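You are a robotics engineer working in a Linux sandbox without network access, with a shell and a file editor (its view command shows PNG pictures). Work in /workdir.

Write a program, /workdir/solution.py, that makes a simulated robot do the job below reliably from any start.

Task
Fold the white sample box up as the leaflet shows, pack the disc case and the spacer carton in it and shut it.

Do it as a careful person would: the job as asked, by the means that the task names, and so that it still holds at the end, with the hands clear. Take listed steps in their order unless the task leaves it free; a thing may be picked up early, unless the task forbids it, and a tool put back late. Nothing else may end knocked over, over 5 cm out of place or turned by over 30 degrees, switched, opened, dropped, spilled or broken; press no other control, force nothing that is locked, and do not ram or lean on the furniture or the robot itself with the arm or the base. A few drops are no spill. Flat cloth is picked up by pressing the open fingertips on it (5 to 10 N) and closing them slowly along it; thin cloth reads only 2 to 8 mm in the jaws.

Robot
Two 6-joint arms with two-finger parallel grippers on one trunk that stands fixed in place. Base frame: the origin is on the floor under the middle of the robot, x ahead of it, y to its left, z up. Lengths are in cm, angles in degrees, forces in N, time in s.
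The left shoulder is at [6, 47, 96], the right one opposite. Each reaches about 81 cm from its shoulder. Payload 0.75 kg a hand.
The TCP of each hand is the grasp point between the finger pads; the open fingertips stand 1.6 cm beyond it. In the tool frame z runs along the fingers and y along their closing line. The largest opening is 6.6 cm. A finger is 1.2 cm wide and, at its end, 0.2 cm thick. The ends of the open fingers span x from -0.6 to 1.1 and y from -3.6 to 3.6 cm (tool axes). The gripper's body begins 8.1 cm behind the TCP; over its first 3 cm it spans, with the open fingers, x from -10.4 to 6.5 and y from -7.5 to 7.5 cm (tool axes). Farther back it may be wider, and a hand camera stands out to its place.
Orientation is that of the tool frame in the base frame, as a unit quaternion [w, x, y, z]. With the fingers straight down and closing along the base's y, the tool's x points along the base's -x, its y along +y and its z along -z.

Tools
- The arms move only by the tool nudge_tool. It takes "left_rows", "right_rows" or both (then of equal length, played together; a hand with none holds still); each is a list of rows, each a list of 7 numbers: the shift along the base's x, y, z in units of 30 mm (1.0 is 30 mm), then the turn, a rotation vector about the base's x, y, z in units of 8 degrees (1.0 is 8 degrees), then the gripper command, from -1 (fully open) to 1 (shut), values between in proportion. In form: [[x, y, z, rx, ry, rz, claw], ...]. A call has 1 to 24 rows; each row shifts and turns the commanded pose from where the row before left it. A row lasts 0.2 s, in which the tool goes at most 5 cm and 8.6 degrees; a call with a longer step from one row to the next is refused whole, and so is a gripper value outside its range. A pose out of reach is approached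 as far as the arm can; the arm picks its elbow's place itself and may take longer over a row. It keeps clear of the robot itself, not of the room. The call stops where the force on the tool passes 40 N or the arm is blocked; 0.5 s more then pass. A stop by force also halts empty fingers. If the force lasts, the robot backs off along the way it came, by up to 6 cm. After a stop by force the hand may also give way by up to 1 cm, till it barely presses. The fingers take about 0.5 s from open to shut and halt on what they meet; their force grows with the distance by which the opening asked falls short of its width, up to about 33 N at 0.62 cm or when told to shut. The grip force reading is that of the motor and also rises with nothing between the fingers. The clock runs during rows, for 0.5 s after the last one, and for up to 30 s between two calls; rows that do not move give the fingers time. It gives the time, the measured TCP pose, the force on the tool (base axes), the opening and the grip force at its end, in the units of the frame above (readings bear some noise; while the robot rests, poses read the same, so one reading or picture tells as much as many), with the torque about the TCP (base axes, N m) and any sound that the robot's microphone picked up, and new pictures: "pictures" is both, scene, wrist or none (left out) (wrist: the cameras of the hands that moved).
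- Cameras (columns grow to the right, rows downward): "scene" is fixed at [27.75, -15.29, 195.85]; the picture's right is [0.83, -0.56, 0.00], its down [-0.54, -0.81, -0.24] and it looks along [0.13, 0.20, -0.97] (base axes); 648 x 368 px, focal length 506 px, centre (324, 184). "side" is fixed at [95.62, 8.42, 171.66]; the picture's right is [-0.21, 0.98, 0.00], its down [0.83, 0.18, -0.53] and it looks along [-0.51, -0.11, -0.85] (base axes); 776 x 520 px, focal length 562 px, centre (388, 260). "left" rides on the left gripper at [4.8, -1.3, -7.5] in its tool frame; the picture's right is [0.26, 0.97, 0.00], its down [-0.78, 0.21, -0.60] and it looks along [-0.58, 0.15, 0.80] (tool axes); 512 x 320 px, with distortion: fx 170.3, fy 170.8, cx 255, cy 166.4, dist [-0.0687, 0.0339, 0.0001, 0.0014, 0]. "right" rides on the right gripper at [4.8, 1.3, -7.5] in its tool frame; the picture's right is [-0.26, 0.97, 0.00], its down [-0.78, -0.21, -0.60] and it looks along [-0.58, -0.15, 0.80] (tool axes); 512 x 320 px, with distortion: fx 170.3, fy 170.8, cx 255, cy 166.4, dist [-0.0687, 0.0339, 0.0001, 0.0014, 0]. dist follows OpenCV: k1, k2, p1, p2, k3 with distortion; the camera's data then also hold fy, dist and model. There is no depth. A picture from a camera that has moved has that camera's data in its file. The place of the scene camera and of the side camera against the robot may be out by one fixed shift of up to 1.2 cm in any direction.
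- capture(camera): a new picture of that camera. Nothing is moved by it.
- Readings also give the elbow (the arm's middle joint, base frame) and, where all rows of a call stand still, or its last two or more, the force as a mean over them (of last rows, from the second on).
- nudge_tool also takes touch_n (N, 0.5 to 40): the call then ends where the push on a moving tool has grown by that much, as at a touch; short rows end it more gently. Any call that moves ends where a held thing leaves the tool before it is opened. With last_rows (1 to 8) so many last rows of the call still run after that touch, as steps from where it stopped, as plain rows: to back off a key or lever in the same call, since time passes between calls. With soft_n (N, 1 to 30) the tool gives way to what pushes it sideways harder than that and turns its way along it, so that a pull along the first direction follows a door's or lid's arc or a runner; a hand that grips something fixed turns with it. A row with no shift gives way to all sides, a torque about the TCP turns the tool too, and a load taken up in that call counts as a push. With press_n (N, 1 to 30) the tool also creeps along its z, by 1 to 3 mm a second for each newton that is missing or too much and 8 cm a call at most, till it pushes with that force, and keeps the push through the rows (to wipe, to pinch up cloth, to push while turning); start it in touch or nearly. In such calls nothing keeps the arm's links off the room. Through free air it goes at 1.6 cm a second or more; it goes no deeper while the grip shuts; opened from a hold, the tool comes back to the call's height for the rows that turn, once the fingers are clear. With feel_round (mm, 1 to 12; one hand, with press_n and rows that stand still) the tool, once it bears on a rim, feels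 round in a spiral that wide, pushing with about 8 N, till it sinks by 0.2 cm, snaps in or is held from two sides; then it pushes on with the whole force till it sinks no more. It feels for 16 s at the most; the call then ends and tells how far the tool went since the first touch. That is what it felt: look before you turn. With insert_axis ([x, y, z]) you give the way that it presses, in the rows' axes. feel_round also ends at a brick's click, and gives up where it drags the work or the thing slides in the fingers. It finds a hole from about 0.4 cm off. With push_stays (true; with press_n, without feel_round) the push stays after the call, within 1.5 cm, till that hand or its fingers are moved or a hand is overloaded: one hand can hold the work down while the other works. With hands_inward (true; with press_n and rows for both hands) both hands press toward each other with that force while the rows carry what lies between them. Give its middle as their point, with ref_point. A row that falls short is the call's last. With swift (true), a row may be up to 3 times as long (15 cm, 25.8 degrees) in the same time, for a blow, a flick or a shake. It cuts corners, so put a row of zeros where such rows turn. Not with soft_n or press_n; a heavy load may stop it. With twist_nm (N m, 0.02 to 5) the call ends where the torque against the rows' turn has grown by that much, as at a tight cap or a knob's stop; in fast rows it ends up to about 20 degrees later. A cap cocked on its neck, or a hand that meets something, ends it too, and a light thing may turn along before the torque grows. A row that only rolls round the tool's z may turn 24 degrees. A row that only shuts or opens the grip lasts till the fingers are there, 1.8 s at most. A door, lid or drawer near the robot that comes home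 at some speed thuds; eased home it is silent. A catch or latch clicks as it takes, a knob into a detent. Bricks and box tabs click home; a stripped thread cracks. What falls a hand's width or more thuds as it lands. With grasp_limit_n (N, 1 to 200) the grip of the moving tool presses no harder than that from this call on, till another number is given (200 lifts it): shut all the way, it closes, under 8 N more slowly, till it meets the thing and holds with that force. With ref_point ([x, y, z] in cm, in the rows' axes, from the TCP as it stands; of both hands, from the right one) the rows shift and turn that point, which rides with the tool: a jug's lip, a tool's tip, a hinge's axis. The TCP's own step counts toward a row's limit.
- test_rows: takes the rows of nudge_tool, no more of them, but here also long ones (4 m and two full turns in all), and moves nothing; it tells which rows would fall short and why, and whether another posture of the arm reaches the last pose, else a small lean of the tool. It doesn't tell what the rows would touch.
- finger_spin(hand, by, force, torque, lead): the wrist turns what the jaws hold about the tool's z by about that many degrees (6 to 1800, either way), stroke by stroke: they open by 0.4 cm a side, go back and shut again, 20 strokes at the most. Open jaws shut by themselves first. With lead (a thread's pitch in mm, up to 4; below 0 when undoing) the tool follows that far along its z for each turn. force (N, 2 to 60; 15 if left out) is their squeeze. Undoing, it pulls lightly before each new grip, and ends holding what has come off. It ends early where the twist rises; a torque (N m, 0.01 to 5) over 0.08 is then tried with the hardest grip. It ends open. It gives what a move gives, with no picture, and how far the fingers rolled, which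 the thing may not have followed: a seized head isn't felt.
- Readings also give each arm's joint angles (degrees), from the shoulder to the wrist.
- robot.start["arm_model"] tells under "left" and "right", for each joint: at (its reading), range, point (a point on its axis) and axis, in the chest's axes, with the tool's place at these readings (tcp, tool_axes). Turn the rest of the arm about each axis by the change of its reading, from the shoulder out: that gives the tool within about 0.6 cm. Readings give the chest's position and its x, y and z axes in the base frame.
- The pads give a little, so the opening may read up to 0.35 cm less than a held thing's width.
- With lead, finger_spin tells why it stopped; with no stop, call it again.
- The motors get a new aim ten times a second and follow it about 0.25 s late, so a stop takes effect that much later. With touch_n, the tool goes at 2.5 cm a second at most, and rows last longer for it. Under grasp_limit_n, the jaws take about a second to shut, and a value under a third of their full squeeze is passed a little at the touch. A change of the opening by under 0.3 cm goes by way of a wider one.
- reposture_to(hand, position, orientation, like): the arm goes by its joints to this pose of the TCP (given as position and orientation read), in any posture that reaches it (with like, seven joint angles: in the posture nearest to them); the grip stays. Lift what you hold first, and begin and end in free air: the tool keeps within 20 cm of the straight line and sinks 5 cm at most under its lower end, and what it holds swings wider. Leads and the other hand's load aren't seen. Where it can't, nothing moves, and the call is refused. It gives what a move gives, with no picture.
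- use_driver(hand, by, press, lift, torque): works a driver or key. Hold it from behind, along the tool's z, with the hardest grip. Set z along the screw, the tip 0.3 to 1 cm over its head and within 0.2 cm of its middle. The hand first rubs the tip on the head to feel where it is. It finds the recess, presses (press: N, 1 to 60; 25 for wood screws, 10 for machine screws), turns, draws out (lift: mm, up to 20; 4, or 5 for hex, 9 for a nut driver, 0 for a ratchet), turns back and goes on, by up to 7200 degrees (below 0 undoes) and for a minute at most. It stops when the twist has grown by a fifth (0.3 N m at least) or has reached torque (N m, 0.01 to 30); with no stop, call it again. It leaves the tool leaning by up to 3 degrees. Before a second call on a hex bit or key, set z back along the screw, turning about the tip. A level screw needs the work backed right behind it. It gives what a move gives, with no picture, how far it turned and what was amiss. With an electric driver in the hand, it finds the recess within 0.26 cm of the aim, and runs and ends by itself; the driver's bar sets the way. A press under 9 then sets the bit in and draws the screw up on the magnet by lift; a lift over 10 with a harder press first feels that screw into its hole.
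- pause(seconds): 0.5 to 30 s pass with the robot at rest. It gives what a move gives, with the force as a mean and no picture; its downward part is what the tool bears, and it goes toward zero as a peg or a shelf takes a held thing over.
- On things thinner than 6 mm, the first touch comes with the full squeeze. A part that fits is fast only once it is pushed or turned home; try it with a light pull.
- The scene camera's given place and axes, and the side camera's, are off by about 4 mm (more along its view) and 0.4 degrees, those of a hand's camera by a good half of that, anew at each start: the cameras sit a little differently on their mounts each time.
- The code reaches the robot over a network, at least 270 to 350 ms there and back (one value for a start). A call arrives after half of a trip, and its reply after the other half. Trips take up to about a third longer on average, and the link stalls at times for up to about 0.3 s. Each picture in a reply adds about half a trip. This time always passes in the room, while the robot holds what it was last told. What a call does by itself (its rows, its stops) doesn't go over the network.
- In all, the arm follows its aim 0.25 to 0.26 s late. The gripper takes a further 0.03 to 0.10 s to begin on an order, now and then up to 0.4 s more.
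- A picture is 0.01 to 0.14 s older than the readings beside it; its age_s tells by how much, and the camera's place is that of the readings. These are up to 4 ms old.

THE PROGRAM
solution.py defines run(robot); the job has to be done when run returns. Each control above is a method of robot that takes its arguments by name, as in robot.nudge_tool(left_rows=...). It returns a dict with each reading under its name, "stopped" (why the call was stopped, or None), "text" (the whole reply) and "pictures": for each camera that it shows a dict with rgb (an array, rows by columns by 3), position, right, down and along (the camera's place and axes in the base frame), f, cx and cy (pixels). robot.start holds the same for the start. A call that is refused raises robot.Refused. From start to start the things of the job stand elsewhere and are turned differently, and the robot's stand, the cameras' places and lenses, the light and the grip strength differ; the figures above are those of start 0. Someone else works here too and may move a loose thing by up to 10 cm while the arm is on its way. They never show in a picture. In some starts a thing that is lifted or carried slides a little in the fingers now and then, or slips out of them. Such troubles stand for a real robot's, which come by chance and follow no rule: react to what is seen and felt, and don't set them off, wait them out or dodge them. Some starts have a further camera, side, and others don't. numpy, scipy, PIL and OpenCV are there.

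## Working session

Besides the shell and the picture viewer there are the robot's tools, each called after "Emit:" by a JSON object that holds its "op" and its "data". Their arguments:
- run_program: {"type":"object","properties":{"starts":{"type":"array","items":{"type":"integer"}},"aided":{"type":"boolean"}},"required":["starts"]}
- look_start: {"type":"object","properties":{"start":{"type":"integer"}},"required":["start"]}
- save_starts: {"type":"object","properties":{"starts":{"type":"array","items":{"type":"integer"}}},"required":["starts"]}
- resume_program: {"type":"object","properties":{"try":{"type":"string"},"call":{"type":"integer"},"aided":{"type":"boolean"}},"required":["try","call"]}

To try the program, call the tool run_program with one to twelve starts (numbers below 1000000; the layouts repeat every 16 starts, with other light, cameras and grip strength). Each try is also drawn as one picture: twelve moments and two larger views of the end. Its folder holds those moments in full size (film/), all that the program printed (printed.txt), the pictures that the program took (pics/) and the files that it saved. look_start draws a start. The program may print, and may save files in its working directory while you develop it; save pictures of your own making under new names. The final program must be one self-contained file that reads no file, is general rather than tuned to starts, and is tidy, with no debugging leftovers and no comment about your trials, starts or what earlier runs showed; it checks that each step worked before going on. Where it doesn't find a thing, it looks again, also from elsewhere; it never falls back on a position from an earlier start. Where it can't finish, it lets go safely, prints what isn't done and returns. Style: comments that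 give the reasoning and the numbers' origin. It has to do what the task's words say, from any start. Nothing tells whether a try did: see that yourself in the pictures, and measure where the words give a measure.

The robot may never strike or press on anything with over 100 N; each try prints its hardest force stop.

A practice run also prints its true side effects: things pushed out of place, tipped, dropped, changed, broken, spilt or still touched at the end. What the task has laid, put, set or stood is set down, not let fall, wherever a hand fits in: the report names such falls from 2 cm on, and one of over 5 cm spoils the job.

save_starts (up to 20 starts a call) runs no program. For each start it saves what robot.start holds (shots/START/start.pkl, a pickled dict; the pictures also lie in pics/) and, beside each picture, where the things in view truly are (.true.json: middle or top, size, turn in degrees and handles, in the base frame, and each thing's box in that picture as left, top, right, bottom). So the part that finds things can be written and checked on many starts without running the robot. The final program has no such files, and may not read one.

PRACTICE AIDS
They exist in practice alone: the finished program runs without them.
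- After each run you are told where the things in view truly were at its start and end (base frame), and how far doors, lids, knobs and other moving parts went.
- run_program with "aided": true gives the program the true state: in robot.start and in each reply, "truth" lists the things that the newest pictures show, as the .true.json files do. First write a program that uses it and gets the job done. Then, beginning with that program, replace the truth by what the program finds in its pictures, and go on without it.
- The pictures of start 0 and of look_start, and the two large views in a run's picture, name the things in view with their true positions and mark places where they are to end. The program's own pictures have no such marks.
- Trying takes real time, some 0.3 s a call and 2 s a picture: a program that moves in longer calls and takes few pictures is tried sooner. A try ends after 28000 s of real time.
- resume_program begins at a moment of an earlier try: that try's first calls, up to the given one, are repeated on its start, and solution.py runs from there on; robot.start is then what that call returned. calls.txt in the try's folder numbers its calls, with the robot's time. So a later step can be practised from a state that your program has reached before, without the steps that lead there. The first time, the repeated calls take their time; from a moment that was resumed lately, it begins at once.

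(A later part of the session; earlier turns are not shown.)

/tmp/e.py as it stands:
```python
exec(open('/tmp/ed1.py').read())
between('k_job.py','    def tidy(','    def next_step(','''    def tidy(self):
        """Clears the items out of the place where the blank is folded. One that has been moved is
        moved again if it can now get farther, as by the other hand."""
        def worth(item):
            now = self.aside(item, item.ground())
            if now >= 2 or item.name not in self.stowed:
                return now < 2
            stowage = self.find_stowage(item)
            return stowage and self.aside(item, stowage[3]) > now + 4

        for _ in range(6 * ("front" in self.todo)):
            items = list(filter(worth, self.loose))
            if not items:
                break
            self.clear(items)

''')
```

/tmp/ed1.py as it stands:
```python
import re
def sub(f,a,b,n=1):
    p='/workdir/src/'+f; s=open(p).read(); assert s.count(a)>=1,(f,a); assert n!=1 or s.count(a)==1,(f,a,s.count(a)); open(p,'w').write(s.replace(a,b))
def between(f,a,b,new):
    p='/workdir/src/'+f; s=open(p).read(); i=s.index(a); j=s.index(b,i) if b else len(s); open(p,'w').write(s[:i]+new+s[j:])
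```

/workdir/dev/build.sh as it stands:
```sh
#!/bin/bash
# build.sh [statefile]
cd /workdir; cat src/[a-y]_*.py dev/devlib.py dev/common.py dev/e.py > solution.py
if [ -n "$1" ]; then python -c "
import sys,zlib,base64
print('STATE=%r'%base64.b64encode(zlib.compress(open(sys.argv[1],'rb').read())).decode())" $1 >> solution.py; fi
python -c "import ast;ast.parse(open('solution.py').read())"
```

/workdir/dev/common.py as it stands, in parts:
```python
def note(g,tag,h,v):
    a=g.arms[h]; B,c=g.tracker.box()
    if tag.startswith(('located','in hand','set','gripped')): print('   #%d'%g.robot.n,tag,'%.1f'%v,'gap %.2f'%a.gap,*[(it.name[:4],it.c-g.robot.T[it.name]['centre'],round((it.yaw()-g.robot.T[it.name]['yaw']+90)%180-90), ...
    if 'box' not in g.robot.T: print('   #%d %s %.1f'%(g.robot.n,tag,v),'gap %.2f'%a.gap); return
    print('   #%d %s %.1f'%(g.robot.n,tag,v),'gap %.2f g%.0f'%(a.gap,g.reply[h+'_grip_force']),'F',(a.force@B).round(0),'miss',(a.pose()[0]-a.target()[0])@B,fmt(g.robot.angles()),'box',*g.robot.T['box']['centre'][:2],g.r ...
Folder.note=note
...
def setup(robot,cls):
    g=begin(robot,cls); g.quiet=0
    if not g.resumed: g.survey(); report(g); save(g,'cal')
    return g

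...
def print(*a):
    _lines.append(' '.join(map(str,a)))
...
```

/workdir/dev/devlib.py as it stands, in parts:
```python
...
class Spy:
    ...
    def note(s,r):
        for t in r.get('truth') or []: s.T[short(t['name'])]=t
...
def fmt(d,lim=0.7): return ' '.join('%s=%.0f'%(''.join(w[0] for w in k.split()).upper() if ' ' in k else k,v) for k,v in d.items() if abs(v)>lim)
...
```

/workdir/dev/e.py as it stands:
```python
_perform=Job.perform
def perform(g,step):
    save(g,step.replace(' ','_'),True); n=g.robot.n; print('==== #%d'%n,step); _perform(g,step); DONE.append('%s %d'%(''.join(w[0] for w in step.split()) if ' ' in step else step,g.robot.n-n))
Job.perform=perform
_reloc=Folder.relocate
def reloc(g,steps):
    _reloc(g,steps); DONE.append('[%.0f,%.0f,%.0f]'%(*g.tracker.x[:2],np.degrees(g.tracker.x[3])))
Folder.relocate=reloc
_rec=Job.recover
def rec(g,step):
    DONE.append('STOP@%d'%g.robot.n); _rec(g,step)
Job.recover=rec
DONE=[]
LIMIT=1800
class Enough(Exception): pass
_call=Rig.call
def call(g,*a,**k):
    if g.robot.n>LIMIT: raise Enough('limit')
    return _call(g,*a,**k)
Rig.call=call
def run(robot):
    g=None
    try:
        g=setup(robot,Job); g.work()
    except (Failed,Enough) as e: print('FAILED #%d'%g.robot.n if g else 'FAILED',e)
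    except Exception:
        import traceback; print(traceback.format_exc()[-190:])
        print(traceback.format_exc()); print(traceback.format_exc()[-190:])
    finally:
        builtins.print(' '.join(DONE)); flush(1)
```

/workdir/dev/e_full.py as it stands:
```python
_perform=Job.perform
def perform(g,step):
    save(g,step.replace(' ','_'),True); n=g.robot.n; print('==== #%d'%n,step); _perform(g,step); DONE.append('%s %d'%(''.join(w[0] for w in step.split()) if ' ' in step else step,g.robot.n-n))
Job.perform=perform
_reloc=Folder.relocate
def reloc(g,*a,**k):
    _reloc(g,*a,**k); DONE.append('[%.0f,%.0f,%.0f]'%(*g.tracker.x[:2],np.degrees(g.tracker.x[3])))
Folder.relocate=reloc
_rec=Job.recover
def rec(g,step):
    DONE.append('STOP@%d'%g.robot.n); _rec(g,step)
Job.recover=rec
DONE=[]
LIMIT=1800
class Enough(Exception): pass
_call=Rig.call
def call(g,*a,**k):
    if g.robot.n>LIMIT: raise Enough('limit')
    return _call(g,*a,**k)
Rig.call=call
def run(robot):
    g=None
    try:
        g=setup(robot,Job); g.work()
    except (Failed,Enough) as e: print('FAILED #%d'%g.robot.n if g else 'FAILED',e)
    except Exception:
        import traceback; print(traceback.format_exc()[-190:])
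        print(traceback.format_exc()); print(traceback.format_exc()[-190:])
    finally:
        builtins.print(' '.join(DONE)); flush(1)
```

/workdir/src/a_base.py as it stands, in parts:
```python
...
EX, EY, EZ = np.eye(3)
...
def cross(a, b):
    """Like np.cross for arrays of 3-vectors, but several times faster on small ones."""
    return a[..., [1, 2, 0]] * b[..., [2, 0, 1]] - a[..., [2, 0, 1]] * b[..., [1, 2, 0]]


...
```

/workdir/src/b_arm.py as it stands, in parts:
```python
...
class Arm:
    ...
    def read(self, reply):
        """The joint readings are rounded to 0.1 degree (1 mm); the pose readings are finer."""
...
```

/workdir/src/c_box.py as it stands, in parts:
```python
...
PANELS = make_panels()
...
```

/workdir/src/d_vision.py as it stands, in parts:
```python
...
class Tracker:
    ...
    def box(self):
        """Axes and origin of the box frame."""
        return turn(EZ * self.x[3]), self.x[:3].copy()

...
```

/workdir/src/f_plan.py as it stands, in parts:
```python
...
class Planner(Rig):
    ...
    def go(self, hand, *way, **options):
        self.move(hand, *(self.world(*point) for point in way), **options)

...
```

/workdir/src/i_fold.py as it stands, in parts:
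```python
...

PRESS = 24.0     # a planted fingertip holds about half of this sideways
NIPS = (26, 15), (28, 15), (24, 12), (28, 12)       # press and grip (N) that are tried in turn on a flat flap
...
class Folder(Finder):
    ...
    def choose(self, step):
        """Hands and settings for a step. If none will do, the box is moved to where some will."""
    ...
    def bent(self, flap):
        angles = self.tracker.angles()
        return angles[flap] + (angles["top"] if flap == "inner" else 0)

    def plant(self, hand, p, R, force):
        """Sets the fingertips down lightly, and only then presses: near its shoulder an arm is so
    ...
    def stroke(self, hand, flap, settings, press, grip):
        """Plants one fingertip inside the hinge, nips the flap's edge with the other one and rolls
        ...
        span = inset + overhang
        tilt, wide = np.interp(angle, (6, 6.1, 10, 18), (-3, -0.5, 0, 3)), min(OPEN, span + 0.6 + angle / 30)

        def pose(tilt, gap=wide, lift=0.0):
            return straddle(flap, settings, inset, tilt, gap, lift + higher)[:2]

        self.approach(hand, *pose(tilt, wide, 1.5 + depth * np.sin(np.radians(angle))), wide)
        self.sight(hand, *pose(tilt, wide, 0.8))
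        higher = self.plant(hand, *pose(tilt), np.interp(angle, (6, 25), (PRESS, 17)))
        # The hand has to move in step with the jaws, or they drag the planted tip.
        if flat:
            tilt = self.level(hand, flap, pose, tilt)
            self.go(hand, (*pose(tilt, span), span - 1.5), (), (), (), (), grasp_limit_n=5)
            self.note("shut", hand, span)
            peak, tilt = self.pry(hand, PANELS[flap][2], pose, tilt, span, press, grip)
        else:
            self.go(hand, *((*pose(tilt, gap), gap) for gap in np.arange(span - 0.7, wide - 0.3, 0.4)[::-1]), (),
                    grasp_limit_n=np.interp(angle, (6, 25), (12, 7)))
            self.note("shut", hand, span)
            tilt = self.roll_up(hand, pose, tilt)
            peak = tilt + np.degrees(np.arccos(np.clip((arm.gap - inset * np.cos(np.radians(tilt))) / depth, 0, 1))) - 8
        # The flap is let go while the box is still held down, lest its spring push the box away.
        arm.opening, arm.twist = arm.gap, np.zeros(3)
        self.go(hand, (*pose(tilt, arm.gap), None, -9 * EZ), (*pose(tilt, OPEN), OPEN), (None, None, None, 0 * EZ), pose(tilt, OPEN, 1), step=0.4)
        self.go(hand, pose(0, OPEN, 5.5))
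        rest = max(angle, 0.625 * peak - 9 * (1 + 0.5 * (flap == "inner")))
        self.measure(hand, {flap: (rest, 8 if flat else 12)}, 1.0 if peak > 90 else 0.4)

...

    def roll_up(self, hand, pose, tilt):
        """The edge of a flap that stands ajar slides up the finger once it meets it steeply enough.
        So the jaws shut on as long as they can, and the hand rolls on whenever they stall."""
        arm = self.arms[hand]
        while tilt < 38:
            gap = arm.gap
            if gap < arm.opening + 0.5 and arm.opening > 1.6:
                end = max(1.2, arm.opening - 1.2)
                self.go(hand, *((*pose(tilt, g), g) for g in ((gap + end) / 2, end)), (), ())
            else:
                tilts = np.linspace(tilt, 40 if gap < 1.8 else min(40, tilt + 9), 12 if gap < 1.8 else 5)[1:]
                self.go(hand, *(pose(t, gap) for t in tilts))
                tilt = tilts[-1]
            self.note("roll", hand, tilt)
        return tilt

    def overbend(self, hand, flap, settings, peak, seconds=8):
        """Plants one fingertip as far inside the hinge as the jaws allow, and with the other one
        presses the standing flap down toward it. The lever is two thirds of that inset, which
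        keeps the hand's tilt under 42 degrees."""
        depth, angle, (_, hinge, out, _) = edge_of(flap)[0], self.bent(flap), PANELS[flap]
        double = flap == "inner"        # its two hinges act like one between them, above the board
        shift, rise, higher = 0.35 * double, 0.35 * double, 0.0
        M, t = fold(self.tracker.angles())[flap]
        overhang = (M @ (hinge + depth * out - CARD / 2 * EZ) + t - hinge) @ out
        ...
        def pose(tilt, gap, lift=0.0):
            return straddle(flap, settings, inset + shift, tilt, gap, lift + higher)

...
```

```bash
cd /workdir; dev/step 086_start154 tuck 'tuck' 400 | sed -n 14,75p | cut -c1-120
```

```text
 #732 tilt 15.8 gap 5.21 g13 F [-1. 6. 26.] miss [ 0.18 0.03 -0.1 ] tuck=23 box 36.4 3.1 0
 #733 tilt 24.0 gap 4.42 g8 F [ 0. 7. 20.] miss [ 0.24 0.27 -0.12] tuck=31 box 36.4 2.9 0
 #734 tilt 32.0 gap 4.23 g6 F [ 0. 6. 22.] miss [ 0.27 0.24 -0.25] tuck=37 box 36.5 2.7 0
 #735 tilt 40.0 gap 4.15 g9 F [ 0. 8. 22.] miss [ 0.28 0.31 -0.21] tuck=45 box 36.5 2.7 0
#738 measured tuck guess 21 seen 17.5+-2.4 true 19.2; fit 0.98 52 box off [0.18 0.02] 0.6
#738 chose ('left', (6.0, 8, 1))
 #746 planted 0.05 19.8 gap 6.50 g0 F [-1. 4. 18.] miss [ 0.03 0.18 -0.01] tuck=19 box 36.6 2.3 0
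 #747 shut 5.9 gap 5.67 g9 F [-2. 9. 27.] miss [ 0.05 0.44 -0. ] tuck=20 box 36.6 2.3 0
 #748 stopped in row 4 (left hand): the force on the tool passed its limit at 43 N (the readings are from after the stop
#754 measured tuck guess 28 seen 22.1+-2.2 true 20.7; fit 1.02 62 box off [ 0.21 -0.01] 0.5
#754 chose ('left', (6.0, 8, 1))
 #761 planted 0.04 18.1 gap 6.53 g0 F [-1. 3. 15.] miss [-0.03 0.2 -0.01] tuck=21 box 36.6 2.1 0
 #762 shut 5.9 gap 5.73 g5 F [-3. 9. 26.] miss [0.01 0.49 0.02] tuck=22 box 36.6 2.2 0
 #763 stopped in row 4 (left hand): the force on the tool passed its limit at 42 N (the readings are from after the stop
#769 measured tuck guess 32 seen 22.3+-2.2 true 20.8; fit 0.95 61 box off [0.15 0.02] 0.4
#769 chose ('left', (6.0, 8, 1))
 #779 planted 0.06 18.0 gap 6.54 g0 F [-0. 1. 13.] miss [ 0.03 0.07 -0. ] tuck=21 box 36.7 2.1 0
 #780 shut 5.9 gap 5.89 g8 F [-3. 7. 25.] miss [0.06 0.5 0.05] tuck=22 box 36.7 2.2 0
 #781 roll 12.0 gap 5.74 g9 F [-1. 4. 17.] miss [ 0.08 0.11 -0.01] tuck=34 box 36.7 2.2 0
 #782 roll 12.0 gap 5.70 g8 F [-3. 13. 34.] miss [0.07 0.93 0.24] tuck=36 box 36.7 2.2 0
 #783 roll 21.0 gap 5.49 g7 F [-2. 6. 19.] miss [ 0.09 0.06 -0.03] tuck=47 box 36.7 2.1 0
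 #784 roll 30.0 gap 5.54 g8 F [-1. 8. 21.] miss [0.12 0.15 0.07] tuck=49 box 36.7 2.1 0
 #785 roll 39.0 gap 3.98 g0 F [ 1. -1. 8.] miss [ 0.02 -0.44 -0.4 ] tuck=24 box 36.6 2.1 0
#788 measured tuck guess 45 seen 25.6+-2.7 true 23.7; fit 0.95 63 box off [0.23 0.07] 0.4
#788 chose ('left', (6.0, 8, 1))
 #798 planted 0.01 17.0 gap 6.58 g0 F [-1. 0. 13.] miss [ 0.13 -0.06 -0.02] tuck=24 box 36.6 2.1 0
 #799 shut 5.9 gap 6.01 g10 F [-0. 7. 23.] miss [0.12 0.37 0.05] tuck=25 box 36.6 2.2 0
 #800 roll 12.0 gap 5.65 g6 F [ 1. 1. 16.] miss [ 0.12 -0.01 0.01] tuck=37 box 36.6 2.2 0
 #801 roll 12.0 gap 5.62 g5 F [-2. 14. 33.] miss [0.15 0.89 0.23] tuck=39 box 36.6 2.2 0
 #802 roll 21.0 gap 5.43 g4 F [-1. 7. 19.] miss [ 0.15 0.07 -0.01] tuck=50 box 36.6 2.2 0
 #803 roll 30.0 gap 5.31 g7 F [ 0. 6. 20.] miss [0.16 0.15 0.05] tuck=57 box 36.6 2.1 0
 #804 roll 39.0 gap 3.99 g0 F [2. 1. 7.] miss [ 0.04 -0.23 -0.28] tuck=28 box 36.6 2.1 0
#807 measured tuck guess 46 seen 29.3+-2.2 true 27.8; fit 0.95 63 box off [0.17 0.06] 0.4
#807 chose ('left', (6.0, 8, 1))
 #813 planted 0.02 17.0 gap 6.60 g1 F [-0. -0. 14.] miss [ 0.03 -0.09 -0.01] tuck=28 box 36.6 2.1 0
 #814 shut 5.9 gap 6.01 g9 F [-1. 5. 24.] miss [0.03 0.39 0.05] tuck=29 box 36.6 2.2 0
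 #815 roll 12.0 gap 5.78 g7 F [-0. 0. 16.] miss [ 0.04 -0.11 0.01] tuck=43 box 36.6 2.2 0
 #816 roll 21.0 gap 5.71 g5 F [-1. 4. 18.] miss [ 0.08 -0.01 -0.03] tuck=51 box 36.6 2.2 0
 #817 stopped in row 6 (left hand): the force on the tool passed its limit at 52 N (the readings are from after the stop
#823 measured tuck guess 39 seen 29.6+-1.6 true 28.6; fit 0.98 60 box off [0.2 0.07] 0.3
#823 chose ('left', (6.0, 8, 1))
 #829 planted 0.05 17.0 gap 6.54 g0 F [-1. 1. 15.] miss [ 0.03 -0.01 -0.03] tuck=29 box 36.6 2.1 0
 #830 shut 5.9 gap 5.91 g8 F [-2. 5. 23.] miss [0.03 0.4 0.02] tuck=30 box 36.6 2.2 0
 #831 roll 12.0 gap 5.65 g5 F [ 1. 1. 16.] miss [ 0.04 -0.04 -0.03] tuck=43 box 36.6 2.2 0
 #832 stopped in row 5 (left hand): the force on the tool passed its limit at 53 N (the readings are from after the stop
#838 measured tuck guess 40 seen 30.0+-1.5 true 29.3; fit 0.98 60 box off [0.19 0.06] 0.3
#838 chose ('left', (6.0, 8, 1))
 #847 planted -0.02 17.0 gap 6.57 g0 F [-0. 1. 17.] miss [ 0.16 -0.13 -0.01] tuck=29 box 36.7 2.0 0
 #848 shut 5.9 gap 6.00 g8 F [-1. 6. 22.] miss [0.16 0.36 0.06] tuck=30 box 36.7 2.1 0
 #849 roll 12.0 gap 5.74 g6 F [ 1. 0. 14.] miss [ 0.14 -0.15 0.02] tuck=44 box 36.7 2.1 0
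 #850 roll 21.0 gap 5.56 g6 F [ 1. 6. 19.] miss [0.2 0.07 0.01] tuck=51 box 36.7 2.1 0
 #851 stopped in row 4 (left hand): the force on the tool passed its limit at 41 N (the readings are from after the stop
#857 measured tuck guess 40 seen 29.5+-1.5 true 28.5; fit 1.02 64 box off [0.16 0.07] 0.2
#857 chose ('left', (6.0, 8, 1))
 #863 planted 0.02 17.0 gap 6.55 g0 F [-1. 1. 14.] miss [ 0.03 -0.08 0. ] tuck=28 box 36.7 2.0 0
 #864 shut 5.9 gap 5.97 g9 F [-1. 8. 27.] miss [0.07 0.39 0.04] tuck=30 box 36.7 2.1 0
 #865 roll 12.0 gap 5.71 g6 F [-0. 2. 18.] miss [ 0.08 -0.09 0.01] tuck=44 box 36.7 2.1 0
 #866 roll 12.0 gap 5.67 g5 F [-3. 13. 32.] miss [0.1 0.78 0.25] tuck=46 box 36.7 2.1 0
 #867 roll 21.0 gap 5.69 g6 F [-1. 8. 19.] miss [0.11 0.04 0. ] tuck=51 box 36.7 2.1 0
 #868 roll 30.0 gap 5.65 g7 F [-2. 5. 21.] miss [ 0.12 -0.04 0.02] tuck=57 box 36.6 2.1 0
 #869 roll 39.0 gap 4.05 g0 F [ 1. -0. 5.] miss [-0.08 -0.4 -0.35] tuck=29 box 36.6 2.1 0
#872 measured tuck guess 46 seen 29.9+-2.1 true 28.8; fit 1.01 69 box off [0.17 0.02] 0.1
```

```bash
cd /workdir; cat dev/one; cat src/b_arm.py | sed -n 60,176p
```

```text
#!/bin/bash
# one statefile nsteps [maxcalls] [extra python]
cd /workdir; cat dev/e_full.py > dev/e.py; cat >> dev/e.py <<EOF
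_p2=Job.perform
def perform2(g,step):
    _p2(g,step)
    if len([d for d in DONE if d[0] not in '[S'])>=$2: raise Enough('done')
Job.perform=perform2
_s2=setup
def setup(robot,cls):
    global LIMIT
    g=_s2(robot,cls); LIMIT=g.robot.n+${3:-300}
    $4
    return g
EOF
dev/build.sh $1
        """Makes the arm's present readings its goal."""
        self.goal, self.heading = self.q.copy(), np.zeros(6)
        self.load, self.twist = np.zeros((2, 3))    # force and torque that the hand is asked to exert
        self.aim = self.aim_for(self.goal, self.load)

    def links(self, q):
        """Pose, and the direction of and a point on each joint's axis, for one posture or many."""
        up = self.sense * EZ
        R, p = np.eye(3), self.shoulder
        axes, points = np.empty((2, *q.shape, 3))
        for i, (axis, link) in enumerate(((up, 0 * EZ), (EY, self.upper), (EY, EZ * self.forearm), (up, 0 * EZ),
                                          (EY, 0 * EZ), (up, self.hand))):
            axes[..., i, :], points[..., i, :] = R @ axis, p
            K, angle = cross(np.eye(3), axis), q[..., i, None, None]
            R = R @ (np.eye(3) + np.sin(angle) * K + (1 - np.cos(angle)) * (K @ K))
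            p = p + R @ link
        return p, R, axes, points

    def fk(self, q):
        p, R, axes, points = self.links(q)
        return p, R, np.vstack([cross(axes, p - points).T, axes.T])

    def ik(self, p, R):
        """Joint angles for one pose or an array of them, elbow up and wrist pitched forward.

        Also the elbow's place, and by how much the arm could reach farther (below 0: too far).
        """
        x, y, z = np.moveaxis(p - R @ self.hand - self.shoulder, -1, 0)
        out, upper, slant = np.hypot(x, y), np.linalg.norm(self.upper), np.arctan2(self.upper[0], self.upper[2])
        cosine = np.clip((out ** 2 + z ** 2 - upper ** 2 - self.forearm ** 2) / (2 * upper * self.forearm), -1, 1)
        waist, bend = np.arctan2(y, x), np.arccos(cosine)
        lift = np.arctan2(out, z) - np.arctan2(self.forearm * np.sin(bend), upper + self.forearm * cosine)

        def heading(pitch):
            return np.stack([np.cos(waist) * np.sin(pitch), np.sin(waist) * np.sin(pitch), np.cos(pitch)], -1)

        ahead, under = heading(lift + bend), heading(lift + bend + np.pi / 2)
        M = np.stack([under, cross(ahead, under), ahead], -2) @ R
        roll, spin = np.arctan2(M[..., 1, 2], M[..., 0, 2]), np.arctan2(M[..., 2, 1], -M[..., 2, 0])
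        q = np.stack([waist * self.sense, lift - slant, bend + slant, roll * self.sense,
                      np.arccos(np.clip(M[..., 2, 2], -1, 1)), spin * self.sense], -1)
        return q, self.shoulder + upper * heading(lift), upper + self.forearm - np.hypot(out, z)

    def read(self, reply):
        """The joint readings are rounded to 0.1 degree (1 mm); the pose readings are finer."""
        w, x, y, z = reply[self.name + "_orientation"]
        R = Rotation.from_quat([x, y, z, w]).as_matrix()
        p = np.array(reply[self.name + "_position"]) + R @ TIP
        q = np.radians(reply[self.name + "_joint angles"])[JOINTS]
        p1, R1, J = self.fk(q)
        weight = vec(1, 1, 1, 10, 10, 10)
        J = J * weight[:, None]
        self.q = q + np.linalg.solve(J.T @ J + np.eye(6), J.T @ (np.r_[p - p1, rotvec(R @ R1.T)] * weight))
        self.gap = reply[self.name + "_opening"]
        self.force, self.torque = np.array(reply[self.name + "_force"]), 100 * np.array(reply[self.name + "_moment"])

    def grips(self):
        return self.gap > self.opening + 0.3

    def pose(self):
        """Where the fingertips truly are, as far as is known."""
        return self.fk(self.q + self.error)[:2]

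    def target(self):
        return self.fk(self.goal + self.error)[:2]

    def balls(self, q):
        p, R, _, points = self.links(q + self.error)
        return arm_balls(hand_balls(p, R, self.gap), points[..., 2, :])

    def slack(self, q):
        """Sag and friction of each joint, as the angle by which the aim has to lead.

        Fitted to free moves; the shoulder's share grows with the lever of the hand's weight.
        """
        p, R, axes, points = self.links(q)
        lever = cross(axes[1], p - 13.6 * R[:, 2] - points[1])[2] / 50
        sag = vec(0, 0.47 + 1.73 * lever, -0.35, 0, 0, 0)
        friction = vec(0.12, 0.17 + 0.76 * abs(lever), 0.5, 0.25, 0.3, 0.25)
        return np.radians(sag), np.radians(friction)

    @staticmethod
    def sides(heading):
        return np.array([1 - heading, 1 + heading]) / 2

    def aim_for(self, q, load):
        sag, friction = self.slack(q)
        push = self.fk(q)[2].T @ np.r_[load, self.twist] / STIFFNESS
        return self.fk(q + sag + friction * self.heading + push + (self.trim * self.sides(self.heading)).sum(0))[:2]

    def learn(self):
        """After a move in free air: adjusts the feed-forward by what the arm has missed."""
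        miss = self.goal - self.q
        self.trim = np.clip(self.trim + 0.7 * miss * self.sides(self.came) * np.abs(self.came), -0.02, 0.02)

    def lead_to(self, q, opening, load):
        """The aim (place, axes, opening) that brings the arm to rest at the readings q."""
        self.heading = np.clip(self.heading + (q - self.goal) / np.radians(0.08), -1, 1)
        self.goal, self.opening, self.load = q, opening, load
        return (*self.aim_for(q, load), opening)

    def lead_to_rest(self):
        """A joint whose aim stays at the edge of its friction creeps on by 1 mm a second. So
        the aim waits one row for the arm to arrive and then returns to the middle."""
        wait = self.lead_to(self.goal, self.opening, self.load)
        self.came, self.heading = self.heading, np.zeros(6)
        return [wait, self.lead_to(self.goal, self.opening, self.load)]


def rows_between(before, aim):
    """The rows (mostly one) that lead from one aim to the next."""
    (p0, R0), (p1, R1, opening) = before[:2], aim
    shift = (p1 - R1 @ TIP) - (p0 - R0 @ TIP)
    spin = np.degrees(rotvec(R1 @ R0.T))
    n = int(max(np.linalg.norm(shift) / 4.9, np.linalg.norm(spin) / 8.5)) + 1
    claw = float(np.clip(1 - 2 * opening / OPEN, -1, 1))
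    return [[*map(float, shift / 3 / n), *map(float, spin / 8 / n), claw]] * n
```

```bash
cd /workdir; python3 - <<'E'
exec(open('/tmp/ed1.py').read())
between('i_fold.py','    def roll_up(self','    def overbend','''    def roll_up(self, hand, out, pose, tilt, press, grip):
        """The edge of a flap that stands ajar slides up the finger once it meets it steeply enough.
        So the jaws shut on as long as they can, and the hand rolls on whenever they stall. It leans
        against the edge, so that the table's friction carries what the planted tip cannot."""
        arm, force = self.arms[hand], press
        while tilt < 38:
            gap = arm.gap
            force = np.clip(force + 0.6 * (press - arm.force[2]), 12, 30)
            load = -force * EZ - LEAN * out * (gap > 3)
            if gap < arm.opening + 0.25 and gap > 1.8:
                end = max(1.2, gap - 1.2)
                self.go(hand, *((*pose(tilt, g + 0.3), g, load) for g in ((gap + end) / 2, end)), (), (), grasp_limit_n=grip)
            else:
                tilts = np.linspace(tilt, 40 if gap < 1.8 else min(40, tilt + 9), 12 if gap < 1.8 else 5)[1:]
                self.go(hand, *((*pose(t, gap), max(1.2, gap - 0.9), load) for t in tilts), grasp_limit_n=grip)
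                tilt = tilts[-1]
            self.note("roll", hand, tilt)
        return tilt

''')
sub('i_fold.py','''            tilt = self.roll_up(hand, pose, tilt)''','''            tilt = self.roll_up(hand, PANELS[flap][2], pose, tilt, *AJAR)''')
sub('i_fold.py','''        higher = self.plant(hand, *pose(tilt), np.interp(angle, (6, 25), (PRESS, 17)))''','''        higher = self.plant(hand, *pose(tilt), PRESS if flat else AJAR[0])''')
sub('i_fold.py','''                    grasp_limit_n=np.interp(angle, (6, 25), (12, 7)))''','''                    grasp_limit_n=AJAR[1])''')
sub('i_fold.py','''PRESS = 24.0 ''','''AJAR, LEAN = (22, 10), 5
PRESS = 24.0 ''')
E
cat > dev/ajar <<'E'
#!/bin/bash
# ajar statefile flap press grip lean [maxcalls]
cd /workdir; cat dev/e_full.py > dev/e.py; cat >> dev/e.py <<EOF
AJAR,LEAN=($3,$4),$5
def run(robot):
    g=setup(robot,Job); n=g.robot.n
    try:
        while g.bent('$2')<50 and g.robot.n<n+${6:-15}:
            (hand, settings), = g.choose('$2')
            g.stroke(hand,'$2',settings,26,15)
    except Failed as e: print('FAILED',e)
    key=fmt({'$2':1}).split('=')[0]
    for l in _lines:
        if 'look#' not in l: builtins.print(re.sub(' +',' ',re.sub(r' ([A-Za-z]+)=-?\d+',lambda m:m[0] if m[1]==key else '',l))[:130])
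EOF
dev/build.sh $1
E
chmod +x dev/ajar; dev/ajar runs/086_start159/state_257.pkl 'left side' 22 10 5; ls runs/086_start159 | grep -v "^v\|^state" ; sed -n 255,259p runs/086_start159/calls.txt | cut -c1-100
```

```text
calls.txt
film
film.png
out.txt
pics
printed.txt
solution.py
255 509.1 s nudge_tool
256 511.6 s nudge_tool
257 511.9 s capture
258 514.2 s nudge_tool
259 515.6 s nudge_tool
```

Emit:
{"op": "resume_program", "data": {"try": "086_start159", "call": 257, "aided": true}}

```text
start 159: the program ran to its end; ended at 542 s after 16 calls; force stops 0; side effects: none; picture: runs/087_start159/film.png
truly, at the start (base frame, cm): white sample box middle [30.5, 13.5, 74.1], turned 59.0 degrees; disc case middle [48.2, -5.1, 75.1], turned -160.0 degrees; white sample box inside top [30.4, 13.6, 74.3], turned 59.0 degrees; spacer carton middle [58.5, -9.1, 75.1], turned -130.0 degrees; white sample box right side middle [36.6, 23.6, 74.1], turned to 0.0 degrees (shut 90.0, open 0.0); white sample box right front ear middle [46.6, 17.4, 74.1], turned to -0.0 degrees (shut 90.0, open 0.0); white sample box front wall middle [40.5, 7.5, 74.1], turned to -0.0 degrees (shut 90.0, open 0.0); white sample box wall top middle [43.0, 6.0, 74.1], turned to -0.0 degrees (shut 90.0, open 0.0); white sample box inner wall middle [45.4, 4.5, 74.1], turned to -0.0 degrees (shut 90.0, open 0.0); white sample box right back ear middle [26.6, 29.6, 74.1], turned to 0.0 degrees (shut 90.0, open 0.0); white sample box back wall middle [20.5, 19.6, 74.1], turned to -0.0 degrees (shut 90.0, open 0.0); white sample box left side middle [24.4, 3.5, 74.1], turned to 0.0 degrees (shut 90.0, open 0.0); white sample box left front ear middle [34.5, -2.6, 74.1],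 turned to -0.0 degrees (shut 90.0, open 0.0); leaflet middle [54.9, 40.6, 87.3], turned -53.0 degrees; white sample box right lid wing middle [16.2, 34.8, 74.1], turned to 0.0 degrees (shut 90.0, open 0.0); white sample box lid middle [10.9, 25.5, 74.1], turned to 0.0 degrees (shut 90.0, open 0.0)
truly, at the end (base frame, cm): white sample box middle [32.3, 16.2, 74.1], turned 56.0 degrees; disc case middle [66.0, -18.9, 75.1], turned -180.0 degrees; white sample box inside top [32.2, 16.3, 74.3], turned 56.0 degrees; spacer carton middle [56.5, -31.0, 75.1], turned 134.0 degrees; white sample box left side middle [26.0, 6.7, 75.3], turned to 27.3 degrees (shut 90.0, open 0.0); white sample box left front ear middle [35.8, 0.2, 75.3], turned to 0.0 degrees (shut 90.0, open 0.0); white sample box front wall middle [42.1, 9.7, 74.2], turned to 0.4 degrees (shut 90.0, open 0.0); white sample box wall top middle [44.5, 8.1, 74.2], turned to -0.1 degrees (shut 90.0, open 0.0); white sample box inner wall middle [46.9, 6.5, 74.2], turned to -0.0 degrees (shut 90.0, open 0.0); white sample box back wall middle [22.6, 22.7, 74.2], turned to 0.2 degrees (shut 90.0, open 0.0); white sample box right side middle [38.8, 26.0, 74.2], turned to 0.0 degrees (shut 90.0, open 0.0); white sample box right front ear middle [48.6, 19.4, 74.2], turned to 1.0 degrees (shut 90.0, open 0.0); white sample box right back ear middle [29.1, 32.4, 74.2], turned to 0.2 degrees (shut 90.0, open 0.0); white sample box lid middle [13.2, 28.8, 74.2], turned to -0.3 degrees (shut 90.0, open 0.0); white sample box right lid wing middle [18.8, 38.0, 74.2], turned to 0.0 degrees (shut 90.0, open 0.0); leaflet middle [54.9, 40.6, 87.3], turned -53.0 degrees
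truly, parts that move: white sample box right side turns from 90 (shut) to 0 (open) degrees: 0 at the start, 0 to 0 on the way, 0 at the end; white sample box right front ear turns from 90 (shut) to 0 (open) degrees: -0 at the start, -0 to 1.1 on the way, 1 at the end; white sample box front wall turns from 90 (shut) to 0 (open) degrees: -0 at the start, -0 to 0.6 on the way, 0.4 at the end; white sample box wall top turns from 90 (shut) to 0 (open) degrees: -0 at the start, -0.1 to -0 on the way, -0.1 at the end; white sample box inner wall turns from 90 (shut) to 0 (open) degrees: -0 at the start, -0 to -0 on the way, -0 at the end; white sample box right back ear turns from 90 (shut) to 0 (open) degrees: 0 at the start, 0 to 0.2 on the way, 0.2 at the end; white sample box back wall turns from 90 (shut) to 0 (open) degrees: -0 at the start, -0.1 to 0.6 on the way, 0.2 at the end; white sample box left side turns from 90 (shut) to 0 (open) degrees: 0 at the start, 0 to 58.4 on the way, 27.3 at the end
#257 chose ('left', (np.float64(-5.25), 0, -1))
 #265 planted 0.05 22.0 gap 6.55 g0 F [-0. 1. 20.] miss [-0. 0.01 0.01] LS=26 box 32.2 16.0 0
 #266 shut 5.9 gap 5.81 g9 F [-1. 1. 20.] miss [-0.29 0.01 0.06] LS=27 box 32.2 16.0 0
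 #267 roll 12.0 gap 5.58 g9 F [-7. -1. 21.] miss [ 0.12 0.13 -0.08] LS=38 box 32.3 16.1 0
 #268 roll 21.0 gap 5.62 g10 F [-9. -3. 20.] miss [-0.05 0.16 -0.05] LS=44 box 32.3 16.2 0
 #269 roll 30.0 gap 5.66 g11 F [-10. -4. 32.] miss [-0.08 0.19 -0.05] LS=50 box 32.3 16.2 0
 #270 roll 39.0 gap 5.58 g8 F [-9. -5. 26.] miss [-0.01 0.17 -0.03] LS=58 box 32.3 16.2 0
#273 measured left side guess 28 seen 27.1+-1.1 true 27.3; fit 1.00 126 box off [ 1.11 -0.45] 0.4
```

```bash
cd /workdir; grep -n "STIFFNESS =" -B2 -A1 src/*.py; python3 - <<'E'
exec(open('/tmp/ed1.py').read())
sub('i_fold.py','''            load = -force * EZ - LEAN * out * (gap > 3)
''','''            load = -force * EZ - LEAN * out * (gap > 3)
            arm.twist = self.tracker.box()[0] @ (force * gap / 2 * cross(out, EZ))
''')
E
sed -i 's/^    key=fmt/    print(g.arms["left"].torque)\n    key=fmt/' dev/ajar; dev/ajar runs/086_start159/state_257.pkl 'left side' 26 16 5
```

```text
src/b_arm.py-6-OPEN = 6.6
src/b_arm.py-7-# Joint stiffness in N cm per radian, measured as motor torque over (aim - reading).
src/b_arm.py:8:STIFFNESS = vec(8600, 26500, 22700, 2000, 10000, 1000)
src/b_arm.py-9-
```

Emit:
{"op": "resume_program", "data": {"try": "086_start159", "call": 257}}

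```text
start 159: the program ran to its end; ended at 545 s after 18 calls; force stops 0; side effects: none; picture: runs/088_start159/film.png
truly, at the start (base frame, cm): white sample box middle [30.5, 13.5, 74.1], turned 59.0 degrees; disc case middle [48.2, -5.1, 75.1], turned -160.0 degrees; white sample box inside top [30.4, 13.6, 74.3], turned 59.0 degrees; spacer carton middle [58.5, -9.1, 75.1], turned -130.0 degrees; white sample box right side middle [36.6, 23.6, 74.1], turned to 0.0 degrees (shut 90.0, open 0.0); white sample box right front ear middle [46.6, 17.4, 74.1], turned to -0.0 degrees (shut 90.0, open 0.0); white sample box front wall middle [40.5, 7.5, 74.1], turned to -0.0 degrees (shut 90.0, open 0.0); white sample box wall top middle [43.0, 6.0, 74.1], turned to -0.0 degrees (shut 90.0, open 0.0); white sample box inner wall middle [45.4, 4.5, 74.1], turned to -0.0 degrees (shut 90.0, open 0.0); white sample box right back ear middle [26.6, 29.6, 74.1], turned to 0.0 degrees (shut 90.0, open 0.0); white sample box back wall middle [20.5, 19.6, 74.1], turned to -0.0 degrees (shut 90.0, open 0.0); white sample box left side middle [24.4, 3.5, 74.1], turned to 0.0 degrees (shut 90.0, open 0.0); white sample box left front ear middle [34.5, -2.6, 74.1], turned to -0.0 degrees (shut 90.0, open 0.0); leaflet middle [54.9, 40.6, 87.3], turned -53.0 degrees; white sample box right lid wing middle [16.2, 34.8, 74.1], turned to 0.0 degrees (shut 90.0, open 0.0); white sample box lid middle [10.9, 25.5, 74.1], turned to 0.0 degrees (shut 90.0, open 0.0)
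truly, at the end (base frame, cm): white sample box middle [32.5, 16.6, 74.1], turned 57.0 degrees; disc case middle [66.0, -18.9, 75.1], turned -180.0 degrees; white sample box inside top [32.4, 16.7, 74.3], turned 57.0 degrees; spacer carton middle [56.5, -31.0, 75.1], turned 134.0 degrees; white sample box left side middle [26.2, 7.1, 75.3], turned to 27.7 degrees (shut 90.0, open 0.0); white sample box left front ear middle [36.0, 0.6, 75.3], turned to 0.0 degrees (shut 90.0, open 0.0); white sample box front wall middle [42.3, 10.2, 74.2], turned to 0.3 degrees (shut 90.0, open 0.0); white sample box wall top middle [44.7, 8.6, 74.2], turned to -0.1 degrees (shut 90.0, open 0.0); white sample box inner wall middle [47.1, 7.0, 74.2], turned to -0.0 degrees (shut 90.0, open 0.0); white sample box back wall middle [22.7, 23.1, 74.2], turned to 0.2 degrees (shut 90.0, open 0.0); white sample box right side middle [39.0, 26.4, 74.2], turned to 0.0 degrees (shut 90.0, open 0.0); white sample box right front ear middle [48.7, 19.9, 74.2], turned to 0.9 degrees (shut 90.0, open 0.0); white sample box right back ear middle [29.2, 32.8, 74.2], turned to 0.3 degrees (shut 90.0, open 0.0); white sample box lid middle [13.4, 29.3, 74.2], turned to -0.3 degrees (shut 90.0, open 0.0); white sample box right lid wing middle [19.0, 38.4, 74.2], turned to 0.0 degrees (shut 90.0, open 0.0); leaflet middle [54.9, 40.6, 87.3], turned -53.0 degrees
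truly, parts that move: white sample box right side turns from 90 (shut) to 0 (open) degrees: 0 at the start, 0 to 0 on the way, 0 at the end; white sample box right front ear turns from 90 (shut) to 0 (open) degrees: -0 at the start, -0 to 1 on the way, 0.9 at the end; white sample box front wall turns from 90 (shut) to 0 (open) degrees: -0 at the start, -0 to 0.4 on the way, 0.3 at the end; white sample box wall top turns from 90 (shut) to 0 (open) degrees: -0 at the start, -0.1 to -0 on the way, -0.1 at the end; white sample box inner wall turns from 90 (shut) to 0 (open) degrees: -0 at the start, -0 to -0 on the way, -0 at the end; white sample box right back ear turns from 90 (shut) to 0 (open) degrees: 0 at the start, 0 to 0.3 on the way, 0.3 at the end; white sample box back wall turns from 90 (shut) to 0 (open) degrees: -0 at the start, -0 to 0.4 on the way, 0.2 at the end; white sample box left side turns from 90 (shut) to 0 (open) degrees: 0 at the start, 0 to 57.2 on the way, 27.7 at the end
#257 chose ('left', (np.float64(-5.25), 0, -1))
 #266 planted 0.07 26.0 gap 6.51 g0 F [-1. -1. 23.] miss [0.14 0.07 0.01] LS=26 box 32.2 16.0 0
 #267 shut 5.9 gap 5.42 g7 F [-2. -1. 23.] miss [-0.29 0.09 0.03] LS=26 box 32.2 16.0 0
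 #268 roll 3.0 gap 5.42 g16 F [-9. -4. 26.] miss [-0.66 0.09 0.06] LS=26 box 32.2 16.0 0
 #269 roll 12.0 gap 4.80 g9 F [-8. -1. 23.] miss [-0.29 0.14 -0.07] LS=26 box 32.2 16.0 0
 #270 roll 21.0 gap 4.33 g14 F [-13. -7. 25.] miss [-0.7 0.18 -0.1 ] LS=26 box 32.2 16.0 0
 #271 roll 30.0 gap 4.37 g15 F [-16. -11. 31.] miss [-0.92 0.21 0.02] LS=26 box 32.2 16.0 0
 #272 roll 39.0 gap 4.45 g18 F [-16. -11. 33.] miss [-0.93 0.24 0.08] LS=26 box 32.2 16.0 0
#275 measured left side guess 41 seen 27.9+-1.0 true 26.0; fit 1.03 130 box off [1.31 0.13] -0.5
[-9. -5. 1.]
```

```bash
cd /workdir; python3 - <<'E'
exec(open('/tmp/ed1.py').read())
sub('i_fold.py','''                    grasp_limit_n=AJAR[1])''','''                    grasp_limit_n=7)''')
sub('i_fold.py','''        arm, force = self.arms[hand], press
''','''        arm, force = self.arms[hand], press
        self.go(hand, (*pose(tilt, arm.gap), None, -force * EZ - LEAN * out))
        self.note("leant", hand, tilt)
''')
E
dev/ajar runs/086_start159/state_257.pkl 'left side' 26 13 8
```

```text
(no output)
```

Emit:
{"op": "resume_program", "data": {"try": "086_start159", "call": 257, "aided": true}}

```text
start 159: the program ran to its end; ended at 544 s after 17 calls; force stops 0; side effects: none; picture: runs/089_start159/film.png
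truly, at the start (base frame, cm): white sample box middle [30.5, 13.5, 74.1], turned 59.0 degrees; disc case middle [48.2, -5.1, 75.1], turned -160.0 degrees; white sample box inside top [30.4, 13.6, 74.3], turned 59.0 degrees; spacer carton middle [58.5, -9.1, 75.1], turned -130.0 degrees; white sample box right side middle [36.6, 23.6, 74.1], turned to 0.0 degrees (shut 90.0, open 0.0); white sample box right front ear middle [46.6, 17.4, 74.1], turned to -0.0 degrees (shut 90.0, open 0.0); white sample box front wall middle [40.5, 7.5, 74.1], turned to -0.0 degrees (shut 90.0, open 0.0); white sample box wall top middle [43.0, 6.0, 74.1], turned to -0.0 degrees (shut 90.0, open 0.0); white sample box inner wall middle [45.4, 4.5, 74.1], turned to -0.0 degrees (shut 90.0, open 0.0); white sample box right back ear middle [26.6, 29.6, 74.1], turned to 0.0 degrees (shut 90.0, open 0.0); white sample box back wall middle [20.5, 19.6, 74.1], turned to -0.0 degrees (shut 90.0, open 0.0); white sample box left side middle [24.4, 3.5, 74.1], turned to 0.0 degrees (shut 90.0, open 0.0); white sample box left front ear middle [34.5, -2.6, 74.1], turned to -0.0 degrees (shut 90.0, open 0.0); leaflet middle [54.9, 40.6, 87.3], turned -53.0 degrees; white sample box right lid wing middle [16.2, 34.8, 74.1], turned to 0.0 degrees (shut 90.0, open 0.0); white sample box lid middle [10.9, 25.5, 74.1], turned to 0.0 degrees (shut 90.0, open 0.0)
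truly, at the end (base frame, cm): white sample box middle [32.3, 16.4, 74.1], turned 57.0 degrees; disc case middle [66.0, -18.9, 75.1], turned -180.0 degrees; white sample box inside top [32.2, 16.5, 74.3], turned 57.0 degrees; spacer carton middle [56.5, -31.0, 75.1], turned 134.0 degrees; white sample box left side middle [26.1, 6.8, 75.3], turned to 27.6 degrees (shut 90.0, open 0.0); white sample box left front ear middle [36.0, 0.4, 75.3], turned to 0.0 degrees (shut 90.0, open 0.0); white sample box front wall middle [42.2, 10.0, 74.2], turned to 0.4 degrees (shut 90.0, open 0.0); white sample box wall top middle [44.6, 8.5, 74.2], turned to -0.1 degrees (shut 90.0, open 0.0); white sample box inner wall middle [47.0, 6.9, 74.2], turned to -0.0 degrees (shut 90.0, open 0.0); white sample box back wall middle [22.5, 22.8, 74.2], turned to 0.3 degrees (shut 90.0, open 0.0); white sample box right side middle [38.7, 26.2, 74.2], turned to 0.0 degrees (shut 90.0, open 0.0); white sample box right front ear middle [48.6, 19.8, 74.2], turned to 1.0 degrees (shut 90.0, open 0.0); white sample box right back ear middle [28.9, 32.6, 74.2], turned to 0.2 degrees (shut 90.0, open 0.0); white sample box lid middle [13.1, 28.9, 74.2], turned to -0.3 degrees (shut 90.0, open 0.0); white sample box right lid wing middle [18.6, 38.0, 74.2], turned to 0.0 degrees (shut 90.0, open 0.0); leaflet middle [54.9, 40.6, 87.3], turned -53.0 degrees
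truly, parts that move: white sample box right side turns from 90 (shut) to 0 (open) degrees: 0 at the start, 0 to 0 on the way, 0 at the end; white sample box right front ear turns from 90 (shut) to 0 (open) degrees: -0 at the start, -0 to 1 on the way, 1 at the end; white sample box front wall turns from 90 (shut) to 0 (open) degrees: -0 at the start, -0 to 0.4 on the way, 0.4 at the end; white sample box wall top turns from 90 (shut) to 0 (open) degrees: -0 at the start, -0.1 to -0 on the way, -0.1 at the end; white sample box inner wall turns from 90 (shut) to 0 (open) degrees: -0 at the start, -0 to -0 on the way, -0 at the end; white sample box right back ear turns from 90 (shut) to 0 (open) degrees: 0 at the start, 0 to 0.2 on the way, 0.2 at the end; white sample box back wall turns from 90 (shut) to 0 (open) degrees: -0 at the start, -0 to 0.4 on the way, 0.3 at the end; white sample box left side turns from 90 (shut) to 0 (open) degrees: 0 at the start, 0 to 57 on the way, 27.6 at the end
#257 chose ('left', (np.float64(-5.25), 0, -1))
 #265 planted 0.06 26.0 gap 6.55 g0 F [-2. -1. 22.] miss [ 0.02 -0.01 0.02] LS=26 box 32.2 16.0 0
 #266 shut 5.9 gap 5.85 g8 F [-2. -1. 23.] miss [-0.31 -0.02 0.06] LS=26 box 32.2 16.0 0
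 #267 leant 3.0 gap 5.77 g5 F [-12. -3. 24.] miss [-0.01 -0.01 -0.07] LS=26 box 32.2 16.1 0
 #268 roll 12.0 gap 5.62 g11 F [-9. -3. 26.] miss [ 0.12 0.06 -0.08] LS=38 box 32.3 16.2 0
 #269 roll 21.0 gap 5.50 g11 F [-13. -2. 27.] miss [ 0.05 0.05 -0.08] LS=46 box 32.3 16.2 0
 #270 roll 30.0 gap 5.54 g13 F [-13. -5. 30.] miss [-0.04 0.13 -0.03] LS=52 box 32.3 16.2 0
 #271 roll 39.0 gap 5.38 g10 F [-15. -7. 22.] miss [-0.08 0.17 -0.03] LS=57 box 32.3 16.3 0
#274 measured left side guess 30 seen 27.6+-1.0 true 27.6; fit 1.00 126 box off [ 1.09 -0.43] -0.2
[2. 2. 1.]
```

```bash
cd /workdir; sed -i "s/'miss',(a.pose()\[0\]-a.target()\[0\])@B,fmt/'miss',(a.pose()[0]-a.target()[0])@B,*(['ang',np.degrees(rotvec(a.pose()[1]@a.target()[1].T)@B).round(1),'T',(a.torque@B).round(0)] if tag in ('roll','tilt') else []),fmt/" dev/common.py; sed -i 's/\[:130\]/[:150]/' dev/ajar; dev/ajar runs/086_start159/state_257.pkl 'left side' 26 13 8;  grep -n "ang'" dev/common.py | wc -l
```

```text
1
```

Emit:
{"op": "resume_program", "data": {"try": "086_start159", "call": 257, "aided": true}}

```text
start 159: the program ran to its end; ended at 547 s after 19 calls; force stops 0; side effects: none; picture: runs/090_start159/film.png
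truly, at the start (base frame, cm): white sample box middle [30.5, 13.5, 74.1], turned 59.0 degrees; disc case middle [48.2, -5.1, 75.1], turned -160.0 degrees; white sample box inside top [30.4, 13.6, 74.3], turned 59.0 degrees; spacer carton middle [58.5, -9.1, 75.1], turned -130.0 degrees; white sample box right side middle [36.6, 23.6, 74.1], turned to 0.0 degrees (shut 90.0, open 0.0); white sample box right front ear middle [46.6, 17.4, 74.1], turned to -0.0 degrees (shut 90.0, open 0.0); white sample box front wall middle [40.5, 7.5, 74.1], turned to -0.0 degrees (shut 90.0, open 0.0); white sample box wall top middle [43.0, 6.0, 74.1], turned to -0.0 degrees (shut 90.0, open 0.0); white sample box inner wall middle [45.4, 4.5, 74.1], turned to -0.0 degrees (shut 90.0, open 0.0); white sample box right back ear middle [26.6, 29.6, 74.1], turned to 0.0 degrees (shut 90.0, open 0.0); white sample box back wall middle [20.5, 19.6, 74.1], turned to -0.0 degrees (shut 90.0, open 0.0); white sample box left side middle [24.4, 3.5, 74.1], turned to 0.0 degrees (shut 90.0, open 0.0); white sample box left front ear middle [34.5, -2.6, 74.1], turned to -0.0 degrees (shut 90.0, open 0.0); leaflet middle [54.9, 40.6, 87.3], turned -53.0 degrees; white sample box right lid wing middle [16.2, 34.8, 74.1], turned to 0.0 degrees (shut 90.0, open 0.0); white sample box lid middle [10.9, 25.5, 74.1], turned to 0.0 degrees (shut 90.0, open 0.0)
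truly, at the end (base frame, cm): white sample box middle [32.4, 16.6, 74.1], turned 57.0 degrees; disc case middle [66.0, -18.9, 75.1], turned -180.0 degrees; white sample box inside top [32.3, 16.7, 74.3], turned 57.0 degrees; spacer carton middle [56.5, -31.0, 75.1], turned 134.0 degrees; white sample box left side middle [26.3, 7.0, 75.4], turned to 27.9 degrees (shut 90.0, open 0.0); white sample box left front ear middle [36.2, 0.7, 75.3], turned to 0.0 degrees (shut 90.0, open 0.0); white sample box front wall middle [42.3, 10.3, 74.2], turned to 0.3 degrees (shut 90.0, open 0.0); white sample box wall top middle [44.7, 8.7, 74.2], turned to -0.1 degrees (shut 90.0, open 0.0); white sample box inner wall middle [47.1, 7.2, 74.2], turned to -0.0 degrees (shut 90.0, open 0.0); white sample box back wall middle [22.5, 22.9, 74.2], turned to 0.3 degrees (shut 90.0, open 0.0); white sample box right side middle [38.7, 26.5, 74.2], turned to 0.2 degrees (shut 90.0, open 0.0); white sample box right front ear middle [48.6, 20.2, 74.2], turned to 0.9 degrees (shut 90.0, open 0.0); white sample box right back ear middle [28.9, 32.8, 74.2], turned to 0.2 degrees (shut 90.0, open 0.0); white sample box lid middle [13.1, 29.0, 74.2], turned to -0.4 degrees (shut 90.0, open 0.0); white sample box right lid wing middle [18.6, 38.2, 74.2], turned to 0.0 degrees (shut 90.0, open 0.0); leaflet middle [54.9, 40.6, 87.3], turned -53.0 degrees
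truly, parts that move: white sample box right side turns from 90 (shut) to 0 (open) degrees: 0 at the start, 0 to 0.2 on the way, 0.2 at the end; white sample box right front ear turns from 90 (shut) to 0 (open) degrees: -0 at the start, -0 to 1 on the way, 0.9 at the end; white sample box front wall turns from 90 (shut) to 0 (open) degrees: -0 at the start, -0 to 0.4 on the way, 0.3 at the end; white sample box wall top turns from 90 (shut) to 0 (open) degrees: -0 at the start, -0.1 to -0 on the way, -0.1 at the end; white sample box inner wall turns from 90 (shut) to 0 (open) degrees: -0 at the start, -0 to -0 on the way, -0 at the end; white sample box right back ear turns from 90 (shut) to 0 (open) degrees: 0 at the start, 0 to 0.2 on the way, 0.2 at the end; white sample box back wall turns from 90 (shut) to 0 (open) degrees: -0 at the start, -0 to 0.4 on the way, 0.3 at the end; white sample box left side turns from 90 (shut) to 0 (open) degrees: 0 at the start, 0 to 56.7 on the way, 27.9 at the end
#257 chose ('left', (np.float64(-5.25), 0, -1))
 #267 planted 0.05 26.0 gap 6.55 g0 F [-0. -1. 23.] miss [0.06 0.07 0.02] LS=26 box 32.2 16.0 0
 #268 shut 5.9 gap 5.89 g8 F [-0. -1. 22.] miss [-0.29 0.06 0.07] LS=26 box 32.2 16.0 0
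 #269 leant 3.0 gap 5.81 g6 F [-9. 0. 25.] miss [ 0.02 0.07 -0.05] LS=26 box 32.2 16.1 0
 #270 roll 12.0 gap 5.62 g11 F [-9. 1. 27.] miss [ 0.15 0.12 -0.07] ang [-0.9 -2.3 -1.5] T [ 9. -45. 26.] LS=38 box 32.4 16.2 0
 #271 roll 21.0 gap 5.54 g11 F [-11. -3. 28.] miss [ 0.09 0.17 -0.09] ang [-1.3 -3.6 -2.3] T [ 24. -163. 36.] LS=46 box 32.4 16.2 0
 #272 roll 30.0 gap 5.62 g14 F [-11. -4. 29.] miss [-0.02 0.22 -0.05] ang [-1.9 -4.4 -3.4] T [ 6. -191. 31.] LS=52 box 32.4 16.2 0
 #273 roll 39.0 gap 5.30 g10 F [-13. -6. 23.] miss [-0.09 0.24 -0.03] ang [-1.9 -4.2 -3.2] T [ 17. -10. 27.] LS=57 box 32.4 16.3 0
#276 measured left side guess 31 seen 28.1+-1.0 true 27.9; fit 1.00 125 box off [ 1.06 -0.48] 0.2
[ 2. 4. -1.]
```

```bash
cd /workdir; python3 - <<'E'
exec(open('/tmp/ed1.py').read())
sub('i_fold.py','while tilt < 38:','while tilt < TOP - 2:')
sub('i_fold.py','40 if gap < 1.8 else min(40, tilt + 9)','TOP if gap < 1.8 else min(TOP, tilt + 9)')
sub('i_fold.py','AJAR, LEAN = (22, 10), 5','AJAR, LEAN, TOP = (22, 10), 5, 57')
E
dev/ajar runs/086_start159/state_257.pkl 'left side' 22 10 5
```

```text
(no output)
```

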